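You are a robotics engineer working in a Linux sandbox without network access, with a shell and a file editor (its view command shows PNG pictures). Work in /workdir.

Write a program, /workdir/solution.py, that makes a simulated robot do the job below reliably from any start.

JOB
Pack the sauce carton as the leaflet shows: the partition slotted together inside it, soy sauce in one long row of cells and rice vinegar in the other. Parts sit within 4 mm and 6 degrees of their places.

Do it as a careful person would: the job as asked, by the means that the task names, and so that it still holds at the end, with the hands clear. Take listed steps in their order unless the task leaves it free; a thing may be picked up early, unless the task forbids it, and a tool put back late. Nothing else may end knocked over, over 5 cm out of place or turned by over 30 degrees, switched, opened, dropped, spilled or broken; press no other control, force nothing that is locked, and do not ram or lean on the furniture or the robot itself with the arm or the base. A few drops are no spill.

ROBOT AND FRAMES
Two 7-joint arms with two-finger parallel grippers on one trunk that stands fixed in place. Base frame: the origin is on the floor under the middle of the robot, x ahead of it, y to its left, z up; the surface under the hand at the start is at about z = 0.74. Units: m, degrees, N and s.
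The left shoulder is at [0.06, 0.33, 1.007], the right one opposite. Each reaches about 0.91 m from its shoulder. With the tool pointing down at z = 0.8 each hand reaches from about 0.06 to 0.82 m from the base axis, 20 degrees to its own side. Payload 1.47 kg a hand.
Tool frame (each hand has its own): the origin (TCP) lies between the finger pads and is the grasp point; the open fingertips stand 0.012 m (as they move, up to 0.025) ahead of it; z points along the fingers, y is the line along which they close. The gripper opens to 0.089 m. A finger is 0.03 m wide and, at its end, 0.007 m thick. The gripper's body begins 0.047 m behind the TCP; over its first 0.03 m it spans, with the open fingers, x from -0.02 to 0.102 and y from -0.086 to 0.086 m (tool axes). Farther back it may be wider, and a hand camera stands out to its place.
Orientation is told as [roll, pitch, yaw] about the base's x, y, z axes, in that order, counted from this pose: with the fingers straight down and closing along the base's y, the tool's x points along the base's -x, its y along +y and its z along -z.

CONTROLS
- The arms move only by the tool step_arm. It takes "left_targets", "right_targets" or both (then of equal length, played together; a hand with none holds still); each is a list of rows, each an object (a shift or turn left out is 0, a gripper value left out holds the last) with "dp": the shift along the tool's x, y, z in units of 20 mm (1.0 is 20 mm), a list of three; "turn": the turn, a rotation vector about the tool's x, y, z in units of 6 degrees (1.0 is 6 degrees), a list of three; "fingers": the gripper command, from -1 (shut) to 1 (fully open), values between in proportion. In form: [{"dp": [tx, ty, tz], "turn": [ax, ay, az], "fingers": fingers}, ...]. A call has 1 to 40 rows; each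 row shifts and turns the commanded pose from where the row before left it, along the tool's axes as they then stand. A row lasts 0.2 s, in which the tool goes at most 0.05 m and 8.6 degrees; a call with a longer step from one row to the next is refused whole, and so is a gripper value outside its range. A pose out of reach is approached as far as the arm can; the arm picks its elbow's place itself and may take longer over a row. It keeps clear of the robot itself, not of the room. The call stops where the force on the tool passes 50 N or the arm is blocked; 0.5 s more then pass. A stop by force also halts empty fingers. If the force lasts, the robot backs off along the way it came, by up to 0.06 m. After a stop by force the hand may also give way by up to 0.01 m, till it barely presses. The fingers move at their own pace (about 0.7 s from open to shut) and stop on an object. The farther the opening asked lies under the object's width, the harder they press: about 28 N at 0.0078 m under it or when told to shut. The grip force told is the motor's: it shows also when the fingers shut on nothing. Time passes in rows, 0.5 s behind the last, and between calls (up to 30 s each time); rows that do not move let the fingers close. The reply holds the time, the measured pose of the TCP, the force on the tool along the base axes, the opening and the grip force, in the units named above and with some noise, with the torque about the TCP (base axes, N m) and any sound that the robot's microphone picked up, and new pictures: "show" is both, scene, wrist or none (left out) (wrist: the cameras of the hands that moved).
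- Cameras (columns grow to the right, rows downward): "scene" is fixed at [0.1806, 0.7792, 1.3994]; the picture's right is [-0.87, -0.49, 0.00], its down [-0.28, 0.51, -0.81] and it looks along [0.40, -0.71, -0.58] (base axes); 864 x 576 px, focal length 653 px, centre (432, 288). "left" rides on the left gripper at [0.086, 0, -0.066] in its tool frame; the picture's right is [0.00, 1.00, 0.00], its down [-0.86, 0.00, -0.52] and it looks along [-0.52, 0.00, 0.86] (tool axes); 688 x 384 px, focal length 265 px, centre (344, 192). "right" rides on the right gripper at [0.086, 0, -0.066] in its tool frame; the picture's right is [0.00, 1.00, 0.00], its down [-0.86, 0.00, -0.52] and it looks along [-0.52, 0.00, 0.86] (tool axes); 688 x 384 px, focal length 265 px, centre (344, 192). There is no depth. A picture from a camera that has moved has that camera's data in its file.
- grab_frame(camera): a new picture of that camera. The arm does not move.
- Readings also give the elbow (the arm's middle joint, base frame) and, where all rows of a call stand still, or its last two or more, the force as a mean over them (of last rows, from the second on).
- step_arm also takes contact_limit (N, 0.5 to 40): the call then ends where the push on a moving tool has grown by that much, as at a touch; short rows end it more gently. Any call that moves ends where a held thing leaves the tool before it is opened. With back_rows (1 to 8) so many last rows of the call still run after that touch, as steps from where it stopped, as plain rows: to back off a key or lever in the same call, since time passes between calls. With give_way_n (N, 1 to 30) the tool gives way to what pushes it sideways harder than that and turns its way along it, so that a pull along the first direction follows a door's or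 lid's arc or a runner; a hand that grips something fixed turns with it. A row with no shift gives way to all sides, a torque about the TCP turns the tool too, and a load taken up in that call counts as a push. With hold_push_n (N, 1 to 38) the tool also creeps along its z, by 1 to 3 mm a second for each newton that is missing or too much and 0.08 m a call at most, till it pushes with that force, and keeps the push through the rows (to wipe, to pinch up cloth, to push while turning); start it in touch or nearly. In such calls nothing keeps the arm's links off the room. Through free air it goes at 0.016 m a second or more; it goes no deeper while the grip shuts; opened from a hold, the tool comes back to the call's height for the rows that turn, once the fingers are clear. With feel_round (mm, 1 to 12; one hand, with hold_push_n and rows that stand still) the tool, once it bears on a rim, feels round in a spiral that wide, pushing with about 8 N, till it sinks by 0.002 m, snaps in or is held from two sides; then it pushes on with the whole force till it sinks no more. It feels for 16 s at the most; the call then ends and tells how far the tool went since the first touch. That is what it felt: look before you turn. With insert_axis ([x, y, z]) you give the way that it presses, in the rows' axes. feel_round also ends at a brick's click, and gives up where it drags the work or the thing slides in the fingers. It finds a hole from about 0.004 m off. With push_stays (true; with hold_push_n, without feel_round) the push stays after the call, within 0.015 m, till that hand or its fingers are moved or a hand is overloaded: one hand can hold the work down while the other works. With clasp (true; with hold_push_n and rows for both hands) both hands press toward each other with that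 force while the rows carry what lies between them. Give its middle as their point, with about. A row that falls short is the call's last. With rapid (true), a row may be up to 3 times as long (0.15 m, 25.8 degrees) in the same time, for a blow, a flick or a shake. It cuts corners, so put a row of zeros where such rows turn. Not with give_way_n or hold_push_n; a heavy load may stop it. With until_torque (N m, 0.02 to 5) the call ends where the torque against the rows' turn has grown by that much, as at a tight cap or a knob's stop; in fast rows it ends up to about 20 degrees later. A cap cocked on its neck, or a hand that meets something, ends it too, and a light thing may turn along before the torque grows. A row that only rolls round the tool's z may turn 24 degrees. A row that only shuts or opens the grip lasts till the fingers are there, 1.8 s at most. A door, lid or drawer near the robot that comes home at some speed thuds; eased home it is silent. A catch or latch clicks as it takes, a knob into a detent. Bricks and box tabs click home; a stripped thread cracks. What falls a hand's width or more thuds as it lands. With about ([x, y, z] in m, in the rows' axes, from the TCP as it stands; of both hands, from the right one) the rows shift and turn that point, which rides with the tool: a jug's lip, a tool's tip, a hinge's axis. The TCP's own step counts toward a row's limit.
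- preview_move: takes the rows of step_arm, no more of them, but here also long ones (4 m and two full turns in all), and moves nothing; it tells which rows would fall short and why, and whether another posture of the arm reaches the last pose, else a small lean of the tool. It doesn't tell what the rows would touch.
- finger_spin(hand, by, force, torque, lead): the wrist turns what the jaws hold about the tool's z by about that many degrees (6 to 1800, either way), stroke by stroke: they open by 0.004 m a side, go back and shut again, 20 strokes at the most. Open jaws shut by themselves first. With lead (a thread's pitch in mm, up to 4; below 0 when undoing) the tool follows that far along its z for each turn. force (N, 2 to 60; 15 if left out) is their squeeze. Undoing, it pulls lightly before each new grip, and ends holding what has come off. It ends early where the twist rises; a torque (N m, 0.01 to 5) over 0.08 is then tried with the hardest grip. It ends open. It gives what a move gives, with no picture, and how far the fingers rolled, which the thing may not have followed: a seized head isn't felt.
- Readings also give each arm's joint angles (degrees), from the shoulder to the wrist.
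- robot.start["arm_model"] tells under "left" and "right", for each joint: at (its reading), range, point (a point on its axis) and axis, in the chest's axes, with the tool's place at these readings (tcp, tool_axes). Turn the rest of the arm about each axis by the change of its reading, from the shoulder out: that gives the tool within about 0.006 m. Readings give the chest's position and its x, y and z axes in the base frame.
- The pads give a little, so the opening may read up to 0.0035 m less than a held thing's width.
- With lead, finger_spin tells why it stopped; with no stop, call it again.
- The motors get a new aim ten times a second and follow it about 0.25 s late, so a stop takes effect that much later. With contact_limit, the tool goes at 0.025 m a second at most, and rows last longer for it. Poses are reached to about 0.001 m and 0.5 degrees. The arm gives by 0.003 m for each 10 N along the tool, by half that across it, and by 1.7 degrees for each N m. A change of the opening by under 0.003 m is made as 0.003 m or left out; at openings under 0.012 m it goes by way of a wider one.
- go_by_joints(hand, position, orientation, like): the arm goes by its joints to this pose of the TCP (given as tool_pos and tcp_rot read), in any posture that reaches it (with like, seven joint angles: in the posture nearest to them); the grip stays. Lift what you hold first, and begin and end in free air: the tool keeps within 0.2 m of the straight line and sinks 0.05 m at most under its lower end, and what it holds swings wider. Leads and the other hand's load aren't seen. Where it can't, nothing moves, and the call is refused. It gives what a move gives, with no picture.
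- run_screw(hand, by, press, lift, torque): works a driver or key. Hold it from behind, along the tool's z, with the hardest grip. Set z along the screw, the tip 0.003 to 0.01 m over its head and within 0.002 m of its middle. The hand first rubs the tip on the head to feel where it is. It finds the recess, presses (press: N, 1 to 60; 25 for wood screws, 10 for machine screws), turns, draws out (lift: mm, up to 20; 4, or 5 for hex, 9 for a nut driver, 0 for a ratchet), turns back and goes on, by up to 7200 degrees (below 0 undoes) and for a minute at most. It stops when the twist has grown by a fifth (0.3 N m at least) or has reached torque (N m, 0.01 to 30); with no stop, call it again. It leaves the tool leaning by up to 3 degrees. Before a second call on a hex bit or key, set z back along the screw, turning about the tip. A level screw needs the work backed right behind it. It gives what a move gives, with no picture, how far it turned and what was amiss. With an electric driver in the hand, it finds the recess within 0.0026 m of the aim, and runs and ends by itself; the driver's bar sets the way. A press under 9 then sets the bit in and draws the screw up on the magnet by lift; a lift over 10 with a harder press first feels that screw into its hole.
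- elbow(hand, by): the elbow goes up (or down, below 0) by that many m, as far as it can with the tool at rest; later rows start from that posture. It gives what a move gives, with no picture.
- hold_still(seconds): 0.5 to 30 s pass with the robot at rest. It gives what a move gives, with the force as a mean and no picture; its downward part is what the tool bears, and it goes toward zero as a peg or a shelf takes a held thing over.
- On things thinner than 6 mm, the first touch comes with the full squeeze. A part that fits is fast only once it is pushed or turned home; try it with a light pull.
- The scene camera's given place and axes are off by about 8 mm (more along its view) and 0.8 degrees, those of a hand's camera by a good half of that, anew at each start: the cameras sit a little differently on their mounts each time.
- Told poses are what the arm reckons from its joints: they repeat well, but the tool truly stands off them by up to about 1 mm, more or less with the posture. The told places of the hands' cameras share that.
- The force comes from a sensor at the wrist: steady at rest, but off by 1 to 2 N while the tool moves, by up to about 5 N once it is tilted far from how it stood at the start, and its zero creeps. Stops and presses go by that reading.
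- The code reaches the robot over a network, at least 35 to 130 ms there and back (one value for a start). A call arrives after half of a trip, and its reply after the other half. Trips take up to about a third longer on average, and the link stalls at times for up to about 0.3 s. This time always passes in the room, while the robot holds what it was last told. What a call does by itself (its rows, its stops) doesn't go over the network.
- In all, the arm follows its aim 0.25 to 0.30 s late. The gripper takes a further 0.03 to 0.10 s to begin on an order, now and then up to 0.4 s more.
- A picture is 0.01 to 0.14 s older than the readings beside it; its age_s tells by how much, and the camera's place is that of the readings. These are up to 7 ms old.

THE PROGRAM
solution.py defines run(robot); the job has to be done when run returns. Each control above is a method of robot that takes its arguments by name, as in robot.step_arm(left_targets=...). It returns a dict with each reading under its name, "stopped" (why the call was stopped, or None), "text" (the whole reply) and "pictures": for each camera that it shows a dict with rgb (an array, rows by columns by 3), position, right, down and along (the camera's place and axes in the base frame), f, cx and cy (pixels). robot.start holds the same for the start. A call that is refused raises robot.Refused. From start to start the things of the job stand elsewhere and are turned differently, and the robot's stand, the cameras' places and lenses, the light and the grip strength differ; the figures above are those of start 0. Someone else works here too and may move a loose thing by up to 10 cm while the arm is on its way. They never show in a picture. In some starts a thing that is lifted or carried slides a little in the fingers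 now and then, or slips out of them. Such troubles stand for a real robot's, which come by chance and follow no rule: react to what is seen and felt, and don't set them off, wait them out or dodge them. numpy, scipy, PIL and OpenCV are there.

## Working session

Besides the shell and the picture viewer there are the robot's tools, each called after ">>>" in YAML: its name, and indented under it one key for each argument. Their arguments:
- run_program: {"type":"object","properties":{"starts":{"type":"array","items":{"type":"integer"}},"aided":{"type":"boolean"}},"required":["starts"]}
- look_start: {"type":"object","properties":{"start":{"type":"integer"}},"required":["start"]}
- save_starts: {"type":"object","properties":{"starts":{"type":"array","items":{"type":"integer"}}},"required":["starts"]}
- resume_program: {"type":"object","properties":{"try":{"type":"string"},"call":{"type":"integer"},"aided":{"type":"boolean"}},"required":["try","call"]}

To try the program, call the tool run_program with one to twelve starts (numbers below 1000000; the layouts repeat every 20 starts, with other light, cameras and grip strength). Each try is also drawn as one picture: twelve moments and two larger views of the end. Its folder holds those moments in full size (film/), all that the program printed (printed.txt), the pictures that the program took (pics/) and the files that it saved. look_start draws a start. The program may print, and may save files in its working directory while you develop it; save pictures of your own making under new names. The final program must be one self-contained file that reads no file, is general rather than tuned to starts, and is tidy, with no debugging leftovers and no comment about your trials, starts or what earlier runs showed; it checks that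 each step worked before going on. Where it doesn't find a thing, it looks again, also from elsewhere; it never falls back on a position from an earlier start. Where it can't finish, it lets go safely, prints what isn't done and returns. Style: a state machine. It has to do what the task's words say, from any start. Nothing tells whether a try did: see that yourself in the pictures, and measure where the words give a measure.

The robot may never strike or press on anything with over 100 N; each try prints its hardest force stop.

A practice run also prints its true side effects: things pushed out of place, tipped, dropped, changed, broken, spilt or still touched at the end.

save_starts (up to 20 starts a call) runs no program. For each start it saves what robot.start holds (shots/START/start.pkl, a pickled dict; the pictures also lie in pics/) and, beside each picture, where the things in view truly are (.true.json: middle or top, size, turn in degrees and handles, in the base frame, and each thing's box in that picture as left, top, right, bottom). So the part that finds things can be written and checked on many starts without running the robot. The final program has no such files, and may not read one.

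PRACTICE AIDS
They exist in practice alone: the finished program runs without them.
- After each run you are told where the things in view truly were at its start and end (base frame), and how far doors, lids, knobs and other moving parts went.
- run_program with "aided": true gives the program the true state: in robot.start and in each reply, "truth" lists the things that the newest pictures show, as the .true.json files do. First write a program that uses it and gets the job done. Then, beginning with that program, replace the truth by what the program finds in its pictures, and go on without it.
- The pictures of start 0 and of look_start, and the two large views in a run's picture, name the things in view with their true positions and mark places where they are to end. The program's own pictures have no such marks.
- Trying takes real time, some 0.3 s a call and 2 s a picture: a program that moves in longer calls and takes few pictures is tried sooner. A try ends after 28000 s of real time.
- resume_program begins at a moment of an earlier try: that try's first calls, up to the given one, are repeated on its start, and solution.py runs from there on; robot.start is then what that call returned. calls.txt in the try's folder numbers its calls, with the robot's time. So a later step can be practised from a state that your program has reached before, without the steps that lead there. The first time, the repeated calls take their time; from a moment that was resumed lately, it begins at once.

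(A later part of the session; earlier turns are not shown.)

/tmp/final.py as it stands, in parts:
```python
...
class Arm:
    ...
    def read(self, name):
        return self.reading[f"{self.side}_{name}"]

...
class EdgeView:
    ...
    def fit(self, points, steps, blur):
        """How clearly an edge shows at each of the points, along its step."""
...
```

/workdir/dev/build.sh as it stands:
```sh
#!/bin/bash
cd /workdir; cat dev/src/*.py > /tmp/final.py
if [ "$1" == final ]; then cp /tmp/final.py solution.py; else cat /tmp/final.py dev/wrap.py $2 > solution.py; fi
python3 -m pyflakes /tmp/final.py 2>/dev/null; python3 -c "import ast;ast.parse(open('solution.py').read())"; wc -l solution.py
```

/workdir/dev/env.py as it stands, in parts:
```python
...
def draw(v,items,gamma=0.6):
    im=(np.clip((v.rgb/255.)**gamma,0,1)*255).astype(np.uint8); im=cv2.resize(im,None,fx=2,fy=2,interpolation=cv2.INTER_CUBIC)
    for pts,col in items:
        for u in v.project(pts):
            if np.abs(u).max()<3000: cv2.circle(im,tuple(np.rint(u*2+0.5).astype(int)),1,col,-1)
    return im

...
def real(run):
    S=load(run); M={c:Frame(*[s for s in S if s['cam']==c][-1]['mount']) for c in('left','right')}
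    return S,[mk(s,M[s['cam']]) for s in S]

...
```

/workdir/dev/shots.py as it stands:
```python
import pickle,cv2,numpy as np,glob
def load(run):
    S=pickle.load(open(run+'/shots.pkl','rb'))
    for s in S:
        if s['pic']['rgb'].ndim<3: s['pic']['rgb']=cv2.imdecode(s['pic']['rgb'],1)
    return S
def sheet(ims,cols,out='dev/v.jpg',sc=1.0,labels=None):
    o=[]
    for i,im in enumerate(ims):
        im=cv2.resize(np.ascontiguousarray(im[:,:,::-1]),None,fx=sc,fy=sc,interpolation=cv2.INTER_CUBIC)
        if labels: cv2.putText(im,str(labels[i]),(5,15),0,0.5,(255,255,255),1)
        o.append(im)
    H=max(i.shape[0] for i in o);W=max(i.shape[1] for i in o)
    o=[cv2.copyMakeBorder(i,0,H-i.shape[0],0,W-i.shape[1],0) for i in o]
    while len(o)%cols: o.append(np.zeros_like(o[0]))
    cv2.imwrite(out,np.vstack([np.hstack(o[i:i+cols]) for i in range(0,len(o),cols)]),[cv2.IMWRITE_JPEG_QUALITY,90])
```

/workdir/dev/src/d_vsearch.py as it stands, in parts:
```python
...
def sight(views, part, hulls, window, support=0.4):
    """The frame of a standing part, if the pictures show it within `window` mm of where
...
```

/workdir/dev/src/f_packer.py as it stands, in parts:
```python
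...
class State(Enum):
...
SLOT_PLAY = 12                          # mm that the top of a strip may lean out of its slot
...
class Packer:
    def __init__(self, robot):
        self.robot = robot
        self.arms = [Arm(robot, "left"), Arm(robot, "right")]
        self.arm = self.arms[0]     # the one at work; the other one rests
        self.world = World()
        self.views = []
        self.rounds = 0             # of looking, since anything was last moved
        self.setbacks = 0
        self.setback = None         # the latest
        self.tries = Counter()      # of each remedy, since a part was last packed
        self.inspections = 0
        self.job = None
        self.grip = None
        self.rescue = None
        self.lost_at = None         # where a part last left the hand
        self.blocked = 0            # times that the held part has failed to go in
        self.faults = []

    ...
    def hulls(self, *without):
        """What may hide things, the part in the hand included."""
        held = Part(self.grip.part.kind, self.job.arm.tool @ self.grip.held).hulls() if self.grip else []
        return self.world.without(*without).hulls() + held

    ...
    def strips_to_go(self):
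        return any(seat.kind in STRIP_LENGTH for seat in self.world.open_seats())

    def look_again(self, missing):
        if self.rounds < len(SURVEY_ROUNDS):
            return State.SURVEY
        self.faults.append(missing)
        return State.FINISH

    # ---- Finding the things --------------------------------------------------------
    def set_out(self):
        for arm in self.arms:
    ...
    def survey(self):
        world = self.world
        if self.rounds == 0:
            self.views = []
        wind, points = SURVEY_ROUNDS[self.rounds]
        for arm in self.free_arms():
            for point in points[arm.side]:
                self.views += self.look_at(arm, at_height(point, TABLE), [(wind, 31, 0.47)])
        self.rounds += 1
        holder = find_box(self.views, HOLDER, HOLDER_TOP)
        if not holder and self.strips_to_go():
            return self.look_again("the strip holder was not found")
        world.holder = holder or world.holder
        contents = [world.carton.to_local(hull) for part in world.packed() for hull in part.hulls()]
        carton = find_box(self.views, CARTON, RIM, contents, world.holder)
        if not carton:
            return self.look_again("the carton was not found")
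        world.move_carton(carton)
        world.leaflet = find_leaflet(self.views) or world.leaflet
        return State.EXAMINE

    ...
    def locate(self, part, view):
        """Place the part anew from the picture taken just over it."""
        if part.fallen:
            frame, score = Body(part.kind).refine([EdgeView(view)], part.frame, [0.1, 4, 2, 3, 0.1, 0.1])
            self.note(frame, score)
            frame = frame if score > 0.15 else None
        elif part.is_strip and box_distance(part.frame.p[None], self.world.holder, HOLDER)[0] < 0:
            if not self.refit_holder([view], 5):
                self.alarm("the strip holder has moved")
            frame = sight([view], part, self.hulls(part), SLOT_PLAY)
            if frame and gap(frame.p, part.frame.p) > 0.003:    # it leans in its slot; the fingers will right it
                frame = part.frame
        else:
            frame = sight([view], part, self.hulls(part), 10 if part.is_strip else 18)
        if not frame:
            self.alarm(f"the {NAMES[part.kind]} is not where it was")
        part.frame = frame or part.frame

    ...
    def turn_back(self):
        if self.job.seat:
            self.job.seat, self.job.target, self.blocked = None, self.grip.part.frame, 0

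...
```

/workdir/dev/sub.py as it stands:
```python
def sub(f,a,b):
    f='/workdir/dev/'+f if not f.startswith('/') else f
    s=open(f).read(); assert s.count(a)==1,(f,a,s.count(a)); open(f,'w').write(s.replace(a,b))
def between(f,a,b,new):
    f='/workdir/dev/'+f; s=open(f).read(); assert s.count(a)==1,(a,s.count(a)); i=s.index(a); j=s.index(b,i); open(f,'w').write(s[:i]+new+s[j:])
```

```bash
cd /workdir && cat dev/src/e_plan.py
```

```text
# ----------------------------------------------------------------------------------
# Planning
# ----------------------------------------------------------------------------------
PARTITION_TOP = TABLE + CARD + STRIP_HEIGHT
WINDS = (180, 150, 210, 120, 240, 90, 270, 60, 300)
LOOK_RISE = 0.07        # the hand looks at a part from this high over its grasp
LIFT = 0.05
SLIDE_ROOM = 0.02       # kept free under a carried part, where the arm's reach allows


def highest(arm, pose, z):
    """The pose raised to z, or as near to that as the arm reaches."""
    while z > pose.p[2] and arm.slack(pose.at_height(z)) < 0:
        z -= 0.005
    return pose.at_height(max(z, pose.p[2]))


def same_pose(a, b):
    return np.linalg.norm(a.p - b.p) < 1e-5 and a.turn_to(b) < 1e-3


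def route(world, arm, start, goal, balls, room=0.0):
    """A path from start to goal (up, across, down) that is in reach and keeps the balls,
    given in the tool frame, clear of everything; None if there is none. It goes round
    things rather than over them."""
    wanted = min(0.014, *(world.clearance(moved_balls(pose.frame, balls)) - 0.001 for pose in (start, goal)))
    middle = start.toward(goal, 0.5)
    inward = unit(at_height(arm.shoulder - middle.p, 0))
    across = np.cross(UP, unit(at_height(goal.p - start.p, 0)))

    def path_at(z, detour):
        via = [] if detour is None else [middle.shifted(detour).at_height(z)]
        path = [start, highest(arm, start, z), *via, highest(arm, goal, z)]
        path = [start] + [b for a, b in zip(path, path[1:]) if not same_pose(a, b) and not same_pose(b, goal)] + [goal]
        in_reach = all(arm.slack(pose) >= min(0.0, arm.slack(start)) for pose in waypoints(path, 0.04, 15.0))
        return path[1:] if in_reach and world.clearance_along(path, balls) >= wanted else None

    detours = [None] + [size * side * across for size in (0.04, 0.08, 0.12, 0.16) for side in (1, -1)] + [0.15 * inward]
    for rise, detour in itertools.product((0, 0.02, 0.045, 0.075, 0.11, 0.15, 0.2), detours):
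        z = max(start.p[2], goal.p[2]) + rise
        path = path_at(z, detour)
        if path:
            return (room and path_at(z + room, detour)) or path
    return None


def viewpoint(world, arm, target, wind, pitch, distance):
    """A pose from which the hand's camera sees the target, or None."""
    hand = Pose(ORIGIN, arm.yaw_for(target, wind), pitch)
    camera = hand.frame @ arm.mount
    pose = hand.shifted(target - camera.to_world(distance * unit(np.array([0, -0.15, 1]))))
    for back in (0, 0.04, 0.08, 0.12, 0.16):
        nearer = pose.shifted(back * unit(at_height(arm.shoulder - pose.p, 0)))
        if arm.slack(nearer) > 0.005 and world.clearance(moved_balls(nearer.frame, gripper_balls(FULL_OPENING))) > 0.03:
            return nearer
    return None


def facing(arm, strip, wind):
    """The way (wind, pitch, distance) to look at a strip that shows the most of its face."""
    def squareness(pitch):
        camera = Pose(ORIGIN, arm.yaw_for(strip.p, wind), pitch).frame @ arm.mount
        return abs(camera.R[:, 2] @ strip.R[:, 1])
    return wind, max((-12, 15), key=squareness), 0.23


def holds(part):
    """The ways to hold a part, best first: its frame in the tool frame. A bottle that has
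    fallen can also be taken by its body, aslant, so that a turn of the wrist stands it up."""
    height = STRIP_HEIGHT - 0.008 if part.is_strip else BOTTLE_HEIGHT - 0.010
    hands = [Pose(height * UP, 0, pitch) for pitch in (0, 15, 25, 33, 40) if part.frame.lean < 45]
    hands += [Pose(np.array([0.007 * np.sign(pitch), 0, z]), 0, pitch) for z in (0.060, 0.042, 0.024)
              for pitch in (60, -50, 50, -60, 70, 90, -90, 110, -110) if part.fallen]
    return [hand.frame.inverse() for hand in hands]


def hand_poses(arm, part, held, frame):
    """The poses of a hand that holds the part so, when the part is at the frame."""
    if part.is_strip:
        turns = (0, 180)
    elif frame.lean > 20:
        turns = (0, 180, 20, 160, -20, 200)
    else:
        turns = [arm.yaw_for(frame.p, wind) + 90 - bearing(frame.R @ held.R[1]) for wind in WINDS]
    tools = [frame @ upright(ORIGIN, turn) @ held.inverse() for turn in turns]
    poses = [arm.unwound(pose_of(tool, 0)) for tool in tools if tool.R[2, 2] < -0.3]
    return sorted(poses, key=lambda pose: (round(abs(pose.roll) / 20), round(abs(arm.wind(pose) - 180), -1)))


def grip_width(part, held):
    return CARD if part.is_strip else 2 * np.interp(held.inverse().p[2], *BOTTLE_PROFILE.T)


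def jaw_width(part, held):
    """The opening with which the fingers come to a part and leave it."""
    return grip_width(part, held) + (0.030 if part.is_strip else 0.020)


def is_holding(arm, width):
    """Whether the fingers have shut on something of about this width."""
    return arm.read("grasp_force") > 10 and abs(arm.opening - width) < min(0.005, 0.6 * width)


def is_free(world, arm, pose, rise, opening, margin):
    """Whether the hand can come down to this pose from `rise` above it."""
    above = pose.shifted(rise * UP)
    return (min(arm.slack(pose), arm.slack(above)) >= 0.004
            and world.clearance_along([above, pose], gripper_balls(opening)) >= margin)


def hover_rise(part, seat):
    """How far over its place a part is held before it goes down."""
    if not seat:
        return LIFT
    return 0.016 + (CARTON[2] - CARD if part.kind == "long" else STRIP_HEIGHT)


def placings(world, arm, part, held, target, seat):
    """The hand's poses that put the part at the target, of those it can come down to."""
    falls = 0.038 if part.kind == "short" and seat else 0.0
    opening = 0.016 if falls else jaw_width(part, held)
    return [pose for pose in hand_poses(arm, part, held, target)
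            if is_free(world, arm, pose.shifted(falls * UP), hover_rise(part, seat) - falls, opening, 0.002)]


def laden_balls(part, held):
    return np.vstack([gripper_balls(jaw_width(part, held) - 0.02), moved_balls(held, part.balls())])


@dataclass
class Carry:
    """A way to take a part to its seat, or, without a seat, to a spot outside the carton."""
    arm: Arm
    part: Part
    held: Frame
    pick: Pose
    target: Frame
    seat: Seat = None


def carries(world, arms, part, places):
    """For each of the places (seats, or frames outside the carton) that one grasp can take
    the part to, the best way to do it."""
    grasps = [(arm, held, [pose for pose in hand_poses(arm, part, held, part.frame)
                           if is_free(world, arm, pose, LOOK_RISE, jaw_width(part, held), margin)])
              for margin, arm, held in itertools.product((0.008, 0.002), arms, holds(part))]
    world = world.without(part)

    def ways(target, seat):
        for arm, held, picks in grasps:
            poses = placings(world, arm, part, held, target, seat) if picks else []
            for pick, place in itertools.product(picks[:2], poses[:2]):
                hover = place.shifted(hover_rise(part, seat) * UP)
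                if route(world, arm, pick.shifted(LIFT * UP), hover, laden_balls(part, held)):
                    yield Carry(arm, part, held, pick, target, seat)

    for place in places:
        yield from itertools.islice(ways(place.frame(world.carton), place) if place in SEATS else ways(place, None), 1)


def free_spots(world, near):
    """Frames at which a bottle could be stood on the table, nearest to a point first."""
    spots = [spot for spot in world.bare if world.clearance(np.array([[*at_height(spot, TABLE + 0.07), 0.0]])) > 0.069
             and world.clearance(np.array([[*at_height(spot, TABLE + 0.14), 0.0]])) > 0.08
             and box_distance(spot[None], world.carton, CARTON)[0] > 0.06]
    return [upright(spot) for spot in sorted(spots, key=lambda spot: gap(spot, near))]


def plan_packing(world, arms):
    """The next carry that the leaflet's order allows. A bottle that has fallen, or that no
    single grasp takes to a seat, goes to a free spot first."""
    kind = world.open_seats()[0].kind
    seats = [seat for seat in world.open_seats() if seat.kind == kind]
    parts = sorted((part for part in world.loose(kind) if not part.fallen), key=lambda part: gap(part.frame.p, world.carton.p))
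    fallen = sorted((part for part in world.loose(*SAUCES) if part.fallen), key=lambda part: -part.middle[2])
    if kind in SAUCES:
        arms = arms[::-1]
        seats.sort(key=lambda seat: -gap(seat.frame(world.carton).p, arms[0].shoulder))

    def stand(world, part, spots):
        rest = world.without(part)
        return (carry for carry in carries(world, arms, part, spots[:60:2])
                if part.kind != kind or any(carries(rest, arms, Part(kind, carry.target), seats)))

    def stand_near(world, part, point):
        return stand(world, part, free_spots(world.without(part), point))

    def lay_in_the_open(part):
        rest = world.without(part)
        beds = [Frame(spot.p + BOTTLE_RADIUS * UP - BOTTLE_HEIGHT / 2 * heading(yaw), turned(yaw, 90))
                for spot in free_spots(rest, part.middle)[:120:4] for yaw in range(0, 360, 60)]
        beds = [bed for bed in beds if rest.clearance(moved_balls(bed, part.balls()) + [0, 0, 0.025, 0]) > 0.024]
        return (carry for carry in carries(world, arms, part, beds[:40])
                if any(stand_near(rest, Part(part.kind, carry.target, fallen=True), carry.target.p)))

    def make_room(part):
        for other in sorted(world.loose(*SAUCES), key=lambda other: gap(other.middle, part.middle)):
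            if not other.fallen and gap(other.middle, part.middle) < 0.16:
                yield from stand(world, other, [spot for spot in free_spots(world, other.frame.p) if gap(spot.p, part.middle) > 0.22])

    plans = itertools.chain((stand_near(world, part, part.middle) for part in fallen),
                            (lay_in_the_open(part) for part in fallen),
                            (carries(world, arms, part, seats) for part in parts),
                            (stand_near(world, part, (part.frame.p + world.carton.p) / 2) for part in parts if not part.is_strip),
                            (make_room(part) for part in fallen))
    return next(itertools.chain.from_iterable(plans), None)


def seats_in_reach(world, arms, carton, spare):
    """Whether every part could be held over its seat, with the carton at this frame."""
    def in_reach(seat):
        part = Part(seat.kind, seat.frame(carton))
        return any(arm.slack(pose.shifted(hover_rise(part, seat) * UP)) >= spare
                   for arm in ([min(arms, key=lambda arm: gap(arm.shoulder, world.holder.p))] if part.is_strip else arms)
                   for held in holds(part)[:4] for pose in hand_poses(arm, part, held, part.frame))
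    return all(in_reach(seat) for seat in world.open_seats())


def plan_pull(world, arms):
    """The shortest slide of the carton that brings all seats within reach, as an arm,
    its pose behind the leading wall and its shift; None if there is none."""
    others = replace(world, carton=None)
    rim = np.array([[x, y, z, 0.0] for x, y in border(*CARTON[:2], 0)[::3] for z in (0.02, 0.06)])
    for distance, turn in itertools.product(np.arange(0.02, 0.15, 0.01), (0, 90, 180, 270)):
        way = heading(world.carton.yaw + turn)
        swept = [Frame(world.carton.p + share * distance * way, world.carton.R) for share in (0.25, 0.5, 0.75, 1)]
        if not seats_in_reach(world, arms, swept[-1], 0.015) or min(others.clearance(moved_balls(frame, rim)) for frame in swept) < 0.006:
            continue
        point = at_height(world.carton.p + (CARTON[turn // 90 % 2] / 2 - 0.022) * way, TABLE + CARTON[2] + 0.005)
        for arm, side in itertools.product(arms, (90, -90)):
            pose, shift = arm.unwound(Pose(point, bearing(way) + side)), (distance + 0.008) * way
            if is_free(world, arm, pose, LIFT, 0.0, 0.002) and is_free(others, arm, pose.shifted(shift), LIFT, 0.0, 0.005):
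                return arm, pose, shift
    return None


def plan_straightening(world, arms):
    """A push with the edge of the shut fingers, from an empty cell, that turns a crooked
    short strip back; as an arm, its pose and its shift. None if there is none to make."""
    for part in (part for part in world.packed() if part.kind == "short"):
        place = part.seat.frame(world.carton)
        twist = wrap(part.frame.yaw - place.yaw, 180)
        for end, arm, turn in itertools.product((0.036, -0.036), arms, (90, -90)) if abs(twist) > 4 else ():
            side = np.sign(twist * end)
            point = place.to_world([end, side * (CARD + FINGER_WIDTH) / 2, STRIP_HEIGHT - 0.012 + fingertip(0.0)])
            shift = -side * (0.006 + 0.045 * np.sin(np.radians(abs(twist)))) * place.R[:, 1]
            pose = arm.unwound(Pose(point - shift, place.yaw + turn))
            if is_free(world, arm, pose, LOOK_RISE, 0.0, 0.001) and is_free(world.without(part), arm, pose.shifted(shift), 0.0, 0.0, 0.001):
                return arm, pose, shift
    return None
```

```bash
cd /workdir && cat dev/src/d_view.py
```

```text
# ----------------------------------------------------------------------------------
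# Pictures
# ----------------------------------------------------------------------------------
def ramp(values, zero, one):
    return np.clip((values - zero) / (one - zero), 0, 1)


def pick_pixels(image, pixels, outside=0.0):
    """The image's values at these (column, row) places, of any array shape."""
    flat = pixels.reshape(-1, 2)
    values = ndimage.map_coordinates(image, flat[:, ::-1].T, order=1, cval=outside)
    return values.reshape(pixels.shape[:-1])


def cut(hull, levels):
    """Points that span the piece of a convex hull that lies over a plane, given how
    far over it each of its points is."""
    over = levels > 0
    shares = levels[over, None] / (levels[over, None] - levels[~over])
    crossings = hull[over, None] + shares[..., None] * (hull[~over] - hull[over, None])
    return np.vstack([hull[over], crossings.reshape(-1, 3)])


def told_camera(picture):
    axes = np.column_stack([picture["right"], picture["down"], picture["along"]])
    return Frame(np.array(picture["position"], float), Rotation.from_matrix(axes).as_matrix())


class View:
    """A picture of a hand's camera; `mount` is the camera's frame in the tool frame."""

    def __init__(self, picture, tool, opening, mount, side):
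        self.rgb, self.tool, self.opening, self.mount, self.side = picture["rgb"], tool, opening, mount, side
        self.focal, self.centre = picture["f"], np.array([picture["cx"], picture["cy"]]) - 0.5

    @property
    def camera(self):
        return self.tool @ self.mount

    def project(self, points):
        local = self.camera.to_local(points)
        return self.centre + self.focal * local[..., :2] / np.maximum(local[..., 2:], 0.01)

    @cached_property
    def cues(self):
        """Per pixel: brightness in three senses, and how well it fits each known colour."""
        rgb = self.rgb.astype(np.float32) / 255
        hue, saturation, value = cv2.split(cv2.cvtColor(cv2.GaussianBlur(rgb, (0, 0), 0.8), cv2.COLOR_RGB2HSV))
        hue = wrap(hue - 90) + 90
        lit = ramp(value, 0.08, 0.14)
        table = ramp(hue, 75, 100) * ramp(hue, 210, 190) * ramp(saturation, 0.08, 0.14) * lit
        return {
            "grey": rgb.mean(axis=2),
            "tan": rgb[..., 0],
            "warm": rgb[..., 0] - 0.8 * rgb[..., 2],
            "table": table,
            "card": ramp(hue, 12, 20) * ramp(hue, 52, 44) * ramp(saturation, 0.15, 0.24)
                    * ramp(saturation, 0.72, 0.60) * lit,
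            "soy": ramp(np.abs(hue), 22, 14) * ramp(saturation, 0.28, 0.40) * lit,
            "vinegar": ramp(np.abs(hue - 51), 17, 11) * ramp(saturation + 0.02 * np.minimum(hue - 48, 4), 0.40, 0.50) * lit,
            "paper": ramp(saturation, 0.22, 0.14) * ramp(value, 0.25, 0.35),
        }

    @cached_property
    def log_colour(self):
        return np.log(cv2.GaussianBlur(self.rgb.astype(np.float32), (0, 0), 1.0) + 12)

    def free_sight(self, hulls=(), height=TABLE):
        """1 where a point at this height is hidden neither by the gripper nor by one of
        the hulls (the corners of convex things), else 0."""
        mask = np.ones(self.rgb.shape[:2], np.float32)
        for *centre, radius in moved_balls(self.tool, gripper_balls(self.opening)):
            depth = self.camera.to_local(centre)[2]
            if depth > 1.5 * radius:
                pixel = self.project(np.array(centre)).astype(int)
                cv2.circle(mask, tuple(pixel), int(1.3 * self.focal * radius / depth), 0, -1)
        for hull in hulls:
            hull = cut(hull, hull[:, 2] - height - 0.003)
            hull = cut(hull, self.camera.to_local(hull)[:, 2] - 0.02)
            if len(hull):
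                cv2.fillConvexPoly(mask, cv2.convexHull(self.project(hull).astype(np.int32)), 0)
        return cv2.erode(mask, np.ones((7, 7)), borderType=cv2.BORDER_CONSTANT, borderValue=0)


# ----------------------------------------------------------------------------------
# Fitting the outline of a known shape to pictures
# ----------------------------------------------------------------------------------
@dataclass(frozen=True, eq=False)
class Outline:
    """Short pieces of line on a thing, in its own frame, anticlockwise from above.

    With a width, each is the middle of a band that is brighter in `cue` than what lies
    beside it (or, if `rough`, more patterned); without, an edge that is brighter inside.
    """
    points: np.ndarray
    steps: np.ndarray
    cue: str
    width: float = 0.0
    rough: bool = False


def outline_through(corners, spacing, closed=True, **looks):
    corners = np.array(corners, float)
    points, steps = [], []
    for a, b in list(zip(corners, np.roll(corners, -1, axis=0)))[:None if closed else -1]:
        count = max(1, round(np.linalg.norm(b - a) / spacing))
        points += [a + (k + 0.5) / count * (b - a) for k in range(count)]
        steps += [(b - a) / count] * count
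    return Outline(np.array(points), np.array(steps), **looks)


def rectangle(length, width, z):
    return [(x * length / 2, y * width / 2, z) for x, y in ((1, 1), (-1, 1), (-1, -1), (1, -1))]


RIM = outline_through(rectangle(*CARTON[:2] - CARD, CARTON[2]), 0.009, cue="tan", width=CARD)
HOLDER_TOP = outline_through(rectangle(*HOLDER), 0.012, cue="warm")
CAP_TOP = outline_through([(CAP_RADIUS - 0.0001) * heading(a) + BOTTLE_HEIGHT * UP for a in range(0, 360, 15)], 1, cue="warm")
LEAFLET_EDGE = outline_through([(x * LEAFLET[0] / 2, up * LEAFLET[1], up * LEAFLET[2])
                                for x, up in ((1, 1), (-1, 1), (-1, 0), (1, 0))], 0.02, cue="grey")
STRIP_TOP = {kind: outline_through([(x * length / 2, 0, STRIP_HEIGHT) for x in (-1, 1)], 0.011, closed=False,
                                   cue="tan", width=0.9 * CARD, rough=True)
             for kind, length in STRIP_LENGTH.items()}


class Scan:
    """How well one picture shows the outline at each sideways offset from where a
    frame puts it: one row of `response` for each visible piece."""

    STEP = 0.5

    def __init__(self, view, outline, frame, sight, reach):
        points, steps = frame.to_world(outline.points), outline.steps @ frame.R.T
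        pixels = view.project(points)
        along = view.project(points + steps / 2) - view.project(points - steps / 2)
        seen = (pick_pixels(sight, pixels) > 0.5) & (view.camera.to_local(points)[:, 2] > 0.03)
        self.view, self.points, self.pixels = view, outline.points[seen], pixels[seen]
        self.normals = unit(along[seen]) @ np.array([[0.0, 1.0], [-1.0, 0.0]])
        outer = points[seen] + outline.width / 2 * unit(np.cross(steps[seen], UP))
        half = np.abs(self.across(view.project(outer) - self.pixels))[:, None]
        self.offsets = np.arange(-reach, reach + 0.1, self.STEP)
        spread = np.linspace(-0.45, 0.45, 13 if outline.rough else 5)[:, None] * along[seen, None]

        def profile(offsets):
            places = self.pixels[:, None, None] + spread[:, None] + offsets[..., None, None] * self.normals[:, None, None]
            values = pick_pixels(view.cues[outline.cue], places)
            return np.abs(values[:, :, 3:] - values[:, :, :-3]).mean(axis=2) if outline.rough else values.mean(axis=2)

        def fall(offsets):
            return np.maximum(profile(offsets - 0.8) - profile(offsets + 0.8), 0)

        def rise(offsets):
            return np.maximum(profile(offsets + 0.8) - profile(offsets - 0.8), 0)

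        if outline.rough:
            inside = sum(profile(self.offsets + k * half) for k in (-0.6, 0, 0.6)) / 3
            beside = np.maximum(*(profile(self.offsets + k * (1.5 * half + 1)) for k in (-1, 1)))
            strength = np.maximum(inside - beside, 0)
        elif outline.width:
            strength = np.sqrt(rise(self.offsets - half) * fall(self.offsets + half))
        else:
            strength = fall(self.offsets + half)
        self.response = strength / (0.06 * np.median(view.cues["grey"][::8, ::8]))

    def across(self, shifts):
        return (shifts * self.normals).sum(axis=-1)

    def offsets_at(self, frame):
        return self.across(self.view.project(frame.to_world(self.points)) - self.pixels)

    def peaks(self):
        """The best offset of each piece, and a weight that is 0 where nothing shows."""
        rows = np.arange(len(self.response))
        best = np.clip(self.response.argmax(axis=1), 1, len(self.offsets) - 2)
        left, top, right = (self.response[rows, best + k] for k in (-1, 0, 1))
        shift = (right - left) / np.maximum(2 * (2 * top - left - right), 1e-9)
        weights = ramp(top, 0.4, 1.2) * (top >= np.maximum(left, right))
        return self.offsets[best] + self.STEP * np.clip(shift, -1, 1), weights


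def nudged(frame, change):
    """An upright frame moved by (x, y) in mm along its own axes, and turned by degrees."""
    return frame @ upright([change[0] / 1000, change[1] / 1000, 0], change[2])


@dataclass
class Fit:
    frame: Frame
    seen: int           # pieces of the outline in sight
    support: float      # the share of them that the pictures bear out
    doubt: np.ndarray   # how loosely that fixes x, y (mm) and yaw (degrees)


def fit_outline(views, outline, frame, hulls=(), window=(6, 6, 3)):
    """Place an upright thing near `frame`, within the window (mm, mm, degrees)."""
    height = frame.to_world(outline.points)[:, 2].min()
    sights = [view.free_sight(hulls, height) for view in views]
    window = np.array(window, float)

    def scans(reach):
        found = [Scan(view, outline, frame, sight, reach) for view, sight in zip(views, sights)]
        return [scan for scan in found if len(scan.points)]

    def slopes(scan):
        return np.column_stack([scan.offsets_at(nudged(frame, step)) for step in np.eye(3)])

    near = scans(0.0)
    if not near:
        return Fit(frame, 0, 0.0, np.full(3, np.inf))
    gains = np.vstack([slopes(scan) for scan in near])
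    counts = np.clip(np.ceil(window * np.abs(gains).max(axis=0) / 1.5), 0, 9 if window.all() else 25).astype(int)
    tried = np.array(list(itertools.product(*(np.arange(-n, n + 1) * w / max(n, 1) for n, w in zip(counts, window)))))
    reach = min(np.ceil(np.abs(gains @ tried.T).max()) + 1, 45)
    response = np.tanh(np.vstack([scan.response for scan in scans(reach)]) / 1.5)
    response = ndimage.maximum_filter1d(response, 3, axis=1)
    columns = np.clip(np.rint((gains @ tried.T + reach) / Scan.STEP), 0, response.shape[1] - 1).astype(int)
    scores = np.take_along_axis(response, columns, axis=1).mean(axis=0)
    frame = nudged(frame, tried[np.argmax(scores - 0.02 * np.linalg.norm(tried / np.maximum(window, 1e-3), axis=1))])

    for reach in (3.5, 2.0):
        near = scans(reach)
        if not near:
            return Fit(frame, 0, 0.0, np.full(3, np.inf))
        gains = np.vstack([slopes(scan) for scan in near])
        offsets, weights = np.hstack([scan.peaks() for scan in near])
        change, trust = np.zeros(3), weights
        for scale in (2.0, 1.0, 0.6, 0.4):
            trust = weights / (1 + ((offsets - gains @ change) / scale) ** 2)
            information = gains.T @ (trust[:, None] * gains) + np.diag(1 / np.maximum(window, 1e-3) ** 2)
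            change = np.linalg.solve(information, gains.T @ (trust * offsets))
        frame = nudged(frame, change)
    support = np.mean(weights * (np.abs(offsets - gains @ change) < 1.0))
    return Fit(frame, len(offsets), support, np.sqrt(np.diag(np.linalg.inv(information))))


def calibrate(views, things, hulls):
    """The true mount of a camera, from its views of things (pairs of an outline and a
    rough frame) in several poses; None if these don't show enough."""
    told = views[0].mount

    def unpack(values):
        mount = told @ Frame(values[:3] / 1000, Rotation.from_rotvec(values[3:6], degrees=True).as_matrix())
        for view in views:
            view.mount = mount
        return [nudged(frame, change) for (_, frame), change in zip(things, values[6:].reshape(-1, 3))]

    def mark(index, view, frame, reach):
        outline = things[index][0]
        scan = Scan(view, outline, frame, view.free_sight(hulls, TABLE + outline.points[0, 2]), reach)
        return index, scan, *scan.peaks()

    def misfit(values):
        frames = unpack(values)
        rows = [weights * (scan.offsets_at(frames[index]) - offsets) for index, scan, offsets, weights in marks]
        return np.concatenate(rows + [0.3 * values[:6] / [5, 5, 5, 0.5, 0.5, 0.5]])

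    def first_marks(values):
        unpack(values)
        fits = [(index, view, fit_outline([view], outline, frame, hulls, (20, 20, 3)))
                for (index, (outline, frame)), view in itertools.product(enumerate(things), views)]
        good = [(index, view, fit) for index, view, fit in fits if fit.seen >= 25 and fit.support > 0.5]
        return sum(fit.seen * fit.support for *_, fit in good), [mark(index, view, fit.frame, 4) for index, view, fit in good]

    guesses = np.outer([0, -10, 10, -20, 20], np.eye(6 + 3 * len(things))[2])     # it is farthest off along its view
    (_, marks), values = max(zip(map(first_marks, guesses), guesses), key=lambda tried: tried[0][0])
    if sum(index == 0 for index, *_ in marks) < 3:
        unpack(guesses[0])
        return None
    for reach in (4, 3, 2):
        values = least_squares(misfit, values, loss="soft_l1", f_scale=0.3).x
        frames = unpack(values)
        marks = [mark(index, scan.view, frames[index], reach) for index, scan, *_ in marks]
    unpack(least_squares(misfit, values, loss="cauchy", f_scale=0.3).x)
    return views[0].mount
```

```bash
cd /workdir && cat dev/src/d_vsearch.py; cat dev/env.py; cat dev/lows.py; python3 dev/lows.py 036 037 038 | cut -c1-220
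```

```text
# ----------------------------------------------------------------------------------
# Searching the table
# ----------------------------------------------------------------------------------
MAP_STEP = 0.004
MAP = np.stack(np.meshgrid(np.arange(0.1, 1.12, MAP_STEP), np.arange(-0.84, 0.76, MAP_STEP), indexing="ij"), axis=-1)


def patch(x0, x1, y0, y1):
    """Points that fill a rectangle."""
    return np.array(list(itertools.product(*(np.linspace(a, b, int((b - a) / 0.004) + 1) for a, b in ((x0, x1), (y0, y1))))))


def border(length, width, out):
    return outline_through(rectangle(length + 2 * out, width + 2 * out, 0), 0.004, cue="").points[:, :2]


def ring(radius):
    return np.array([radius * heading(a)[:2] for a in range(0, 360, 20)])


def box_pattern(size):
    inside, core = (patch(-x, x, -y, y) for x, y in (size[:2] / 2 - CARD, size[:2] / 2 - 0.014))
    return [("card", size[2], 1.0, inside), ("table", size[2], -2.0, core), ("table", size[2], 1.0, border(*size[:2], 0.008))]


def leaflet_pattern():
    half, layers = LEAFLET[0] / 2, []
    for share in (0.04, 0.3, 0.6):
        y, z = share * LEAFLET[1:]
        beside = np.vstack([patch(side * half + side * 0.02 - 0.01, side * half + side * 0.02 + 0.01, y, y) for side in (1, -1)])
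        layers += [("paper", z, 1.0, patch(-half, half, y, y)), ("table", z, -1.0, patch(-half, half, y, y)),
                   ("table", z, 0.5, beside)]
    return layers + [("table", 0.0, 1.0, patch(-half, half, -0.02, -0.01))]


def bottle_pattern(kind):
    return [(kind, BOTTLE_HEIGHT, 1.0, np.vstack([ring(0.004), ring(0.009)])), (kind, BOTTLE_HEIGHT, -1.0, ring(0.022)),
            (kind, 0.132, 0.3, ring(0.005)), (kind, 0.114, 0.3, ring(0.005)),
            ("table", 0.0, 0.5, ring(0.040)), ("table", 0.03, -0.7, ring(0.012))]


def plan_view(views, cue, height, hulls):
    """A map of the cue at this height over the table. The table counts as seen through
    a place if any picture sees it there; other cues are averaged."""
    points = np.dstack([MAP, np.full(MAP.shape[:2], TABLE + height)])
    values, weights = [], []
    for view in views:
        pixels = view.project(points).astype(np.float32)
        steep = unit(view.camera.p - points)[..., 2]
        weights.append(cv2.remap(view.free_sight(hulls, TABLE + height), pixels, None, cv2.INTER_LINEAR) * ramp(steep, 0.3, 0.8))
        values.append(cv2.remap(view.cues[cue], pixels, None, cv2.INTER_LINEAR))
    if cue == "table":
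        return np.max(np.multiply(values, np.greater(weights, 0.1)), axis=0).astype(np.float32)
    return (np.multiply(values, weights).sum(axis=0) / (np.sum(weights, axis=0) + 0.15)).astype(np.float32)


def search(views, pattern, yaws, count, apart, hulls=()):
    """The frames, with their scores and best first, at which a pattern fits the views.
    Each layer of a pattern is a cue, a height, a weight and the points to try it at."""
    maps = {layer[:2]: None for layer in pattern}
    maps = {key: plan_view(views, *key, hulls) for key in maps}
    scores = np.zeros((len(yaws), *MAP.shape[:2]), np.float32)
    for (index, yaw), (cue, height, weight, points) in itertools.product(enumerate(yaws), pattern):
        cells = np.rint(points @ turned(yaw)[:2, :2].T / MAP_STEP).astype(int)
        reach = np.abs(cells).max()
        kernel = np.zeros((2 * reach + 1, 2 * reach + 1), np.float32)
        np.add.at(kernel, tuple((cells + reach).T), weight / len(cells))
        scores[index] += cv2.filter2D(maps[cue, height], -1, kernel, borderType=cv2.BORDER_CONSTANT)
    best, found = scores.max(axis=0), []
    for _ in range(count):
        cell = np.unravel_index(best.argmax(), best.shape)
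        found.append((upright(at_height(MAP[cell], TABLE), yaws[scores[:, cell[0], cell[1]].argmax()]), best[cell]))
        best[np.linalg.norm(MAP - MAP[cell], axis=-1) < apart] = -9
    return found


def clearest_fit(views, outline, frame, hulls, window):
    """The fit to the one picture that bears out the most of the outline."""
    return max((fit_outline([view], outline, frame, hulls, window) for view in views),
               key=lambda fit: fit.seen * fit.support ** 2)


def find_box(views, size, outline, contents=(), other=None):
    """The holder or the carton, or None. The hulls of its contents are in its own frame;
    `other` is the frame of a box that is not to be taken for it."""
    for frame, score in search(views, box_pattern(size), range(0, 180, 4), 5, 0.08):
        if other and gap(frame.p, other.p) < 0.14:
            continue
        for flipped in (frame, frame @ upright(ORIGIN, 180)):
            fit = clearest_fit(views, outline, flipped, [flipped.to_world(hull) for hull in contents], (14, 14, 5))
            if score + fit.support > 2.1 and fit.seen >= 20:
                return fit.frame
    return None


def find_leaflet(views):
    frame, score = search(views, leaflet_pattern(), range(-180, 0, 4), 1, 0.1)[0]
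    if score < 2.5:
        return None
    fit = fit_outline(views, LEAFLET_EDGE, frame, window=(12, 12, 4))
    return fit.frame if fit.support > 0.3 else frame


def colour_at(views, cue, points, hulls):
    """How much of this colour the points show, in the pictures that have them in sight."""
    shares = [pick_pixels(view.cues[cue], view.project(points)).mean() for view in views
              if pick_pixels(view.free_sight(hulls, points[:, 2].min()), view.project(points)).mean() > 0.6]
    return float(np.median(shares)) if shares else None


def sight(views, part, hulls, window, support=0.4):
    """The frame of a standing part, if the pictures show it within `window` mm of where
    it is thought to be; else None. A strip's shift along itself is left as it is."""
    if part.is_strip:
        fit = fit_outline(views, STRIP_TOP[part.kind], part.frame, hulls, (0, window, window))
        return fit.frame if fit.support > 0.55 and fit.seen >= 4 else None
    fit = fit_outline(views, CAP_TOP, part.frame, hulls, (window, window, 0))
    top = fit.frame.to_world([[*point, BOTTLE_HEIGHT] for point in ring(0.006)])
    return fit.frame if fit.support > support and fit.seen >= 8 and (colour_at(views, part.kind, top, hulls) or 0) > 0.5 else None


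def top_edge_offset(view, frame):
    """How far to the side of the frame a close picture shows the long strip's corrugated top edge."""
    half, offsets = STRIP_LENGTH["long"] / 2, np.arange(-0.009, 0.009, 0.0001)
    points = np.stack(np.meshgrid(np.arange(-half, half, 0.0004), offsets, [STRIP_HEIGHT]), axis=-1)[:, :, 0]
    pixels = view.project(frame.to_world(points))
    seen = pick_pixels(view.free_sight(), pixels).min(axis=0) > 0.5
    pattern = np.abs(np.diff(pick_pixels(view.cues["tan"], pixels[:, seen]), axis=1)).sum(axis=1)
    return offsets[ndimage.gaussian_filter1d(pattern, 12).argmax()]


def sight_slot(views, holder, kind, slot, window):
    """The strip in this slot of the holder, or None."""
    part = Part(kind, holder @ upright(slot))
    nearest = sorted(views, key=lambda view: np.linalg.norm(view.camera.p - part.frame.p))[:2]
    return part if sight(nearest, part, (), window) else None


def find_standing(views, kind, hulls):
    """The bottles of a kind that stand; the weaker a find, the clearer its cap must show."""
    frames = [sight(views, Part(kind, frame), hulls, 10, max(0.45, 2.0 - score))
              for frame, score in search(views, bottle_pattern(kind), [0], 12, 0.04) if score > 1.0]
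    return [Part(kind, frame) for frame in frames if frame]


def find_bare_table(views):
    """Points of the table that are bare, and not near its edge."""
    bare = cv2.erode(plan_view(views, "table", 0.0, ()), np.ones((23, 23))) > 0.3
    return [at_height(point, TABLE) for point in MAP[::8, ::8][bare[::8, ::8]]]


import sys,pickle,json,glob,time,os
sys.path.insert(0,'/workdir/dev')
from shots import *
_parts=sorted(glob.glob('/workdir/dev/src/*.py'))
open('/tmp/built.py','w').write(''.join(open(f).read() for f in _parts))
sys.path.insert(0,'/tmp')
from built import *
np.set_printoptions(suppress=True,linewidth=170)
def tframe(t): return upright(np.array(t['centre'])-t['size'][2]/2*UP,t['yaw'])
def tfind(T,name): return [t for t in T if name in t['name']]
RUNS=['runs/007_start1','runs/007_start2']+[f'runs/014_start{n}' for n in range(103,111)]
KIND={'long partition strip':'long','short partition strip':'short','soy sauce bottle':'soy','rice vinegar bottle':'vinegar'}
def tworld(*Ts):
    W=World()
    for T in Ts:
        for t in T:
            if 'carton' in t['name']: W.carton=tframe(t)
            elif 'holder' in t['name']: W.holder=tframe(t)
            elif 'leaflet' in t['name']: W.leaflet=upright(at_height(t['centre'],TABLE),t['yaw'])@upright([0,-0.0965,0])
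            elif not any(np.linalg.norm(p.frame.p-tframe(t).p)<0.01 for p in W.parts): W.parts.append(Part(KIND[t['name']],tframe(t)))
    return W
def mvec(m): return np.r_[m.p*1e3,Rotation.from_matrix(m.R).as_rotvec(degrees=True)]
def delta(a,b,per=180): return np.r_[a.to_local(b.p)[:2]*1e3,wrap(b.yaw-a.yaw,per)]
def draw(v,items,gamma=0.6):
    im=(np.clip((v.rgb/255.)**gamma,0,1)*255).astype(np.uint8); im=cv2.resize(im,None,fx=2,fy=2,interpolation=cv2.INTER_CUBIC)
    for pts,col in items:
        for u in v.project(pts):
            if np.abs(u).max()<3000: cv2.circle(im,tuple(np.rint(u*2+0.5).astype(int)),1,col,-1)
    return im

NOM=Frame(np.array([0.0863,0,-0.066]),Rotation.from_matrix([[0,-0.8549,-0.5188],[1,0,0],[0,-0.5188,0.8549]]).as_matrix())
def mk(s,m=NOM): return View(s['pic'],Frame(s['p'],s['R']),s['w'],m,s['cam'])
def mounts(run,S=None):
    f='/tmp/mount_'+run.replace('/','_')+'.pkl'
    if not os.path.exists(f):
        S=S or load(run); pre=[s for s in S if s['tag'] in('survey','carton','holder')]; W=tworld(*[s['truth'] for s in pre]); M={}
        for cam in ('left','right'):
            m=calibrate([mk(s) for s in pre if s['cam']==cam],[(RIM,W.carton),(HOLDER_TOP,W.holder)],W.hulls())
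            m=m[0] if isinstance(m,tuple) else m; M[cam]=(m.p,m.R)
        pickle.dump(M,open(f,'wb'))
    return {k:Frame(*v) for k,v in pickle.load(open(f,'rb')).items()}

class Rb: pass
def layout(n):
    rb=Rb(); rb.start=pickle.load(open(f'shots/{n}/start.pkl','rb')); T=[]
    for m in (n%20,n%20+20):
        for f in glob.glob(f'shots/{m}/pics/*.true.json'): T.append(json.load(open(f))['things'])
    return rb,tworld(*T)

def real(run):
    S=load(run); M={c:Frame(*[s for s in S if s['cam']==c][-1]['mount']) for c in('left','right')}
    return S,[mk(s,M[s['cam']]) for s in S]

def after(run):
    """the views of the last survey+examine"""
    S,V=real(run); k=len(S)
    while k and S[k-1]['tag'] in('survey','examine'): k-=1
    return S[k:],V[k:]
def fallen(S):
    T={}
    for s in S:
        for t in s['truth']:
            if t['tilt']>4: T[t['name']+str(np.round(t['centre'],2))]=t
    return list(T.values())
def crop(v,c,items=(),h=150,gamma=0.6):
    im=draw(v,items,gamma); x,y=(v.project(c)*2).astype(int)
    return cv2.copyMakeBorder(im,h,h,h,h,0)[y:y+2*h,x:x+2*h]
def state(run):
    S,V=after(run); T=[t for s in S for t in s['truth']]; F=fallen(S)
    W=tworld([t for t in T if t['tilt']<=4])
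    return S,V,W,F
STATES=[f'runs/024_start{n}' for n in range(124,136)]
def crop(v,c,items=(),h=150,gamma=0.6):
    im=draw(v,items,gamma); x,y=np.clip((v.project(c)*2).astype(int),0,[im.shape[1]-1,im.shape[0]-1])
    return cv2.copyMakeBorder(im,h,h,h,h,0)[y:y+2*h,x:x+2*h]
BOT=['runs/023_start120','runs/023_start121']+[f'runs/033_start{n}' for n in (152,153,154,155,156,157,158,159,160,163)]
def bottle_state(run):
    """Packer with the world as the program would have it before take_stock, the views and the fallen truths"""
    S,V=after(run); k=max(i for i in range(len(S)) if i==0 or S[i]['tag']=='survey' and S[i-1]['tag']=='examine'); S,V=S[k:],V[k:]
    T=[t for s in S for t in s['truth']]; W=tworld([t for t in T if t['tilt']<=4]); c=W.carton; W.parts,parts=[],W.parts; W.move_carton(c)
    for p in parts:
        for seat in SEATS:
            if seat.kind==p.kind and gap(seat.frame(W.carton).p,p.frame.p)<0.007: p.seat=seat; W.parts.append(p)
    pk=Packer.__new__(Packer); rb,_=layout(0); pk.arms=[Arm(rb,'left'),Arm(rb,'right')]; pk.world=W; pk.grip=None; pk.rounds=1; pk.rescue=None
    return pk,V,[v for s,v in zip(S,V) if s['tag']=='examine'],fallen(S)
import sys,glob,json,collections
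L=collections.defaultdict(list)
for n in sys.argv[1:]:
  for f in sorted(glob.glob(f'/workdir/runs/{n}_*/log.txt')):
    for l in open(f):
        if l.startswith('LOWS'):
            for k,v in json.loads(l[5:]).items(): L[k].append((v[0],f.split('start')[1].split('/')[0],v[1]))
for k in sorted(L): print('%-13s'%k,' '.join('%.2f(%s:%d)'%x for x in sorted(L[k])[:4]),' median %.2f'%sorted(L[k])[len(L[k])//2][0])
carr.cap      0.00(220:135) 0.00(221:97) 0.00(222:127) 0.00(223:125)  median 0.00
carr.rim      0.00(218:183) 0.00(223:60) 0.01(217:110) 0.02(215:53)  median 0.86
chec.cap      0.00(220:136) 0.00(221:98) 0.00(222:128) 0.00(223:135)  median 0.83
chec.rim      0.25(217:130) 0.30(225:132) 0.60(222:192) 0.74(202:100)  median 0.88
chec.strip    0.80(205:52) 0.80(212:45) 0.80(225:55) 0.84(206:24)  median 0.90
grip.soy      0.20(205:504) 0.35(220:85) 0.53(203:47) 0.54(214:118)  median 0.69
grip.strip    0.55(216:54) 0.66(236:66) 0.76(218:43) 0.77(206:38)  median 0.94
grip.vinegar  0.52(218:200) 0.56(214:171) 0.58(217:118) 0.60(215:145)  median 0.70
insp.cap      0.85(223:143) 0.86(218:204) 0.86(221:154) 0.88(201:96)  median 0.92
insp.rim      0.94(210:98) 0.98(209:95) 0.98(215:154) 0.98(216:262)  median 1.00
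n.cap         0.00(220:135) 0.00(221:97) 0.00(222:127) 0.00(223:125)  median 0.24
n.strip       0.04(203:20) 0.04(206:20) 0.05(205:34) 0.06(200:20)  median 0.10
pick.cap      0.00(213:111) 0.00(215:91) 0.00(218:105) 0.00(220:137)  median 0.58
pick.holder   0.00(217:16) 0.05(220:24) 0.06(221:48) 0.12(215:16)  median 0.98
pick.strip    0.10(217:16) 0.15(215:16) 0.20(213:24) 0.62(236:54)  median 0.90
pull.rim      0.81(218:16) 0.88(205:16) 0.89(225:16)  median 0.88
rele.strip    0.14(210:20) 0.57(201:22) 0.67(206:21) 0.69(211:22)  median 0.83
```

```bash
cd /workdir && ls runs | cut -c1-3 | sort | uniq -c | tail -8; python3 - <<'E'
import glob,json
for k in ('pick.holder','pick.strip','chec.rim','carr.rim'):
    L=[]
    for f in sorted(glob.glob('runs/03[4-8]_*/log.txt')):
        t=open(f).read()
        for l in t.split('\n'):
            if l.startswith('LOWS'):
                d=json.loads(l[5:])
                if k in d: L.append((d[k][0],f.split('/')[1].replace('_start',':'),d[k][1],'M' if 'MOVED' in t else ''))
    print(k,' '.join('%.2f(%s:%d%s)'%x for x in sorted(L)[:26]))
E
cat > /tmp/t.py <<'E'
exec(open('/workdir/dev/env.py').read())
S,V=real('runs/038_start236')
for i in (16,54): print(i,S[i]['tag'])
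im=draw(V[54],[]); cv2.imwrite('/tmp/a.png',im)
E
python3 /tmp/t.py
```

```text
     10 031
     12 032
     10 033
      1 034
      6 035
     12 036
      8 037
      6 038
pick.holder 0.00(037:217:16M) 0.05(038:220:24M) 0.06(038:221:48M) 0.12(037:215:16M) 0.13(037:213:24M) 0.14(037:216:45M) 0.22(038:222:16M) 0.23(038:236:16M) 0.72(037:214:62M) 0.74(036:206:25) 0.94(036:200:26) 0.96(036:201:36) 0.96(037:225:56M) 0.98(038:223:33M) 0.99(036:210:51) 1.00(036:202:16) 1.00(036:203:16) 1.00(036:204:16) 1.00(036:205:30) 1.00(036:207:16) 1.00(036:208:16) 1.00(036:209:16) 1.00(036:211:16) 1.00(037:212:16M) 1.00(037:218:30M) 1.00(038:219:16M)
pick.strip 0.10(037:217:16M) 0.15(037:215:16M) 0.20(037:213:24M) 0.62(038:236:54M) 0.70(037:216:45M) 0.83(036:203:16) 0.85(036:210:16) 0.87(038:221:30M) 0.89(036:201:16) 0.89(036:206:16) 0.89(036:209:16) 0.89(037:225:30M) 0.89(038:222:30M) 0.90(036:211:29) 0.90(037:218:30M) 0.90(038:220:62M) 0.94(036:205:30) 0.95(036:200:16) 0.95(036:202:16) 0.95(036:204:16) 0.95(036:207:16) 0.95(036:208:16) 0.95(037:214:16M) 0.95(038:219:16M) 0.95(038:223:16M) 1.00(037:212:16M)
chec.rim 0.25(037:217:130M) 0.30(037:225:132M) 0.60(038:222:192M) 0.74(036:202:100) 0.74(038:236:143M) 0.77(037:213:61M) 0.80(036:211:73) 0.85(037:216:235M) 0.85(038:220:61M) 0.88(036:200:35) 0.88(036:210:75) 0.88(037:214:173M) 0.88(037:218:201M) 0.89(036:205:52) 0.89(036:206:61) 0.90(036:201:35) 0.90(038:221:47M) 0.96(036:203:53) 0.97(036:207:79) 0.97(037:212:125M) 0.98(036:209:38) 0.98(037:215:80M) 0.98(038:223:85M) 1.00(036:204:63) 1.00(036:208:23)
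carr.rim 0.00(037:218:183M) 0.00(038:223:60M) 0.01(037:217:110M) 0.02(037:215:53M) 0.02(037:216:19M) 0.04(037:225:45M) 0.11(037:212:19M) 0.12(037:214:84M) 0.13(037:213:46M) 0.15(038:220:77M) 0.40(038:221:136M) 0.59(038:219:19M) 0.85(038:222:127M) 0.86(036:202:79) 0.86(036:211:19) 0.88(038:236:142M) 0.91(036:210:49) 0.92(036:200:59) 0.93(036:201:34) 0.95(036:206:108) 0.97(036:209:76) 0.98(036:205:33) 1.00(036:203:19) 1.00(036:204:19) 1.00(036:207:19) 1.00(036:208:19)
16 pick long
54 pick short
```

```bash
cd /workdir/dev && python3 - <<'E'
exec(open('/workdir/dev/sub.py').read())
f='src/f_packer.py'
sub(f,'''            return State.SURVEY
        self.faults.append(missing)
''','''            return State.SURVEY
        if self.grip and self.job.seat:     # take the part back, so that both hands can look
            self.turn_back()
            return State.CARRY
        self.faults.append(missing)
''')
sub(f,"if not holder and self.strips_to_go():","if not holder and self.strips_to_go() and not self.grip:")
sub(f,'''        self.grip = None
        part.frame = job.target
''','''        self.grip, self.rounds = None, 0
        part.frame = job.target
''')
sub(f,"frame = sight([view], part, self.hulls(part), SLOT_PLAY)","frame = sight([view], part, self.hulls(part), SLOT_PLAY, 0.75)")
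sub('src/d_vsearch.py',"return fit.frame if fit.support > 0.55 and fit.seen >= 4 else None","return fit.frame if fit.support > max(support, 0.55) and fit.seen >= 4 else None")
E
cat > /tmp/cfg_m2.py <<'E'
MOVE=[([0],['carton']),([2,3],['holder','carton'])]
DROP=dict(which=[[5,6],[9,10]],end=False)
import builtins
print=lambda *a,**k: builtins.print(*a,**k) if k or 'on purpose' not in str(a) else None
E
./build.sh x /tmp/cfg_m2.py
```

```text
2490 solution.py
```

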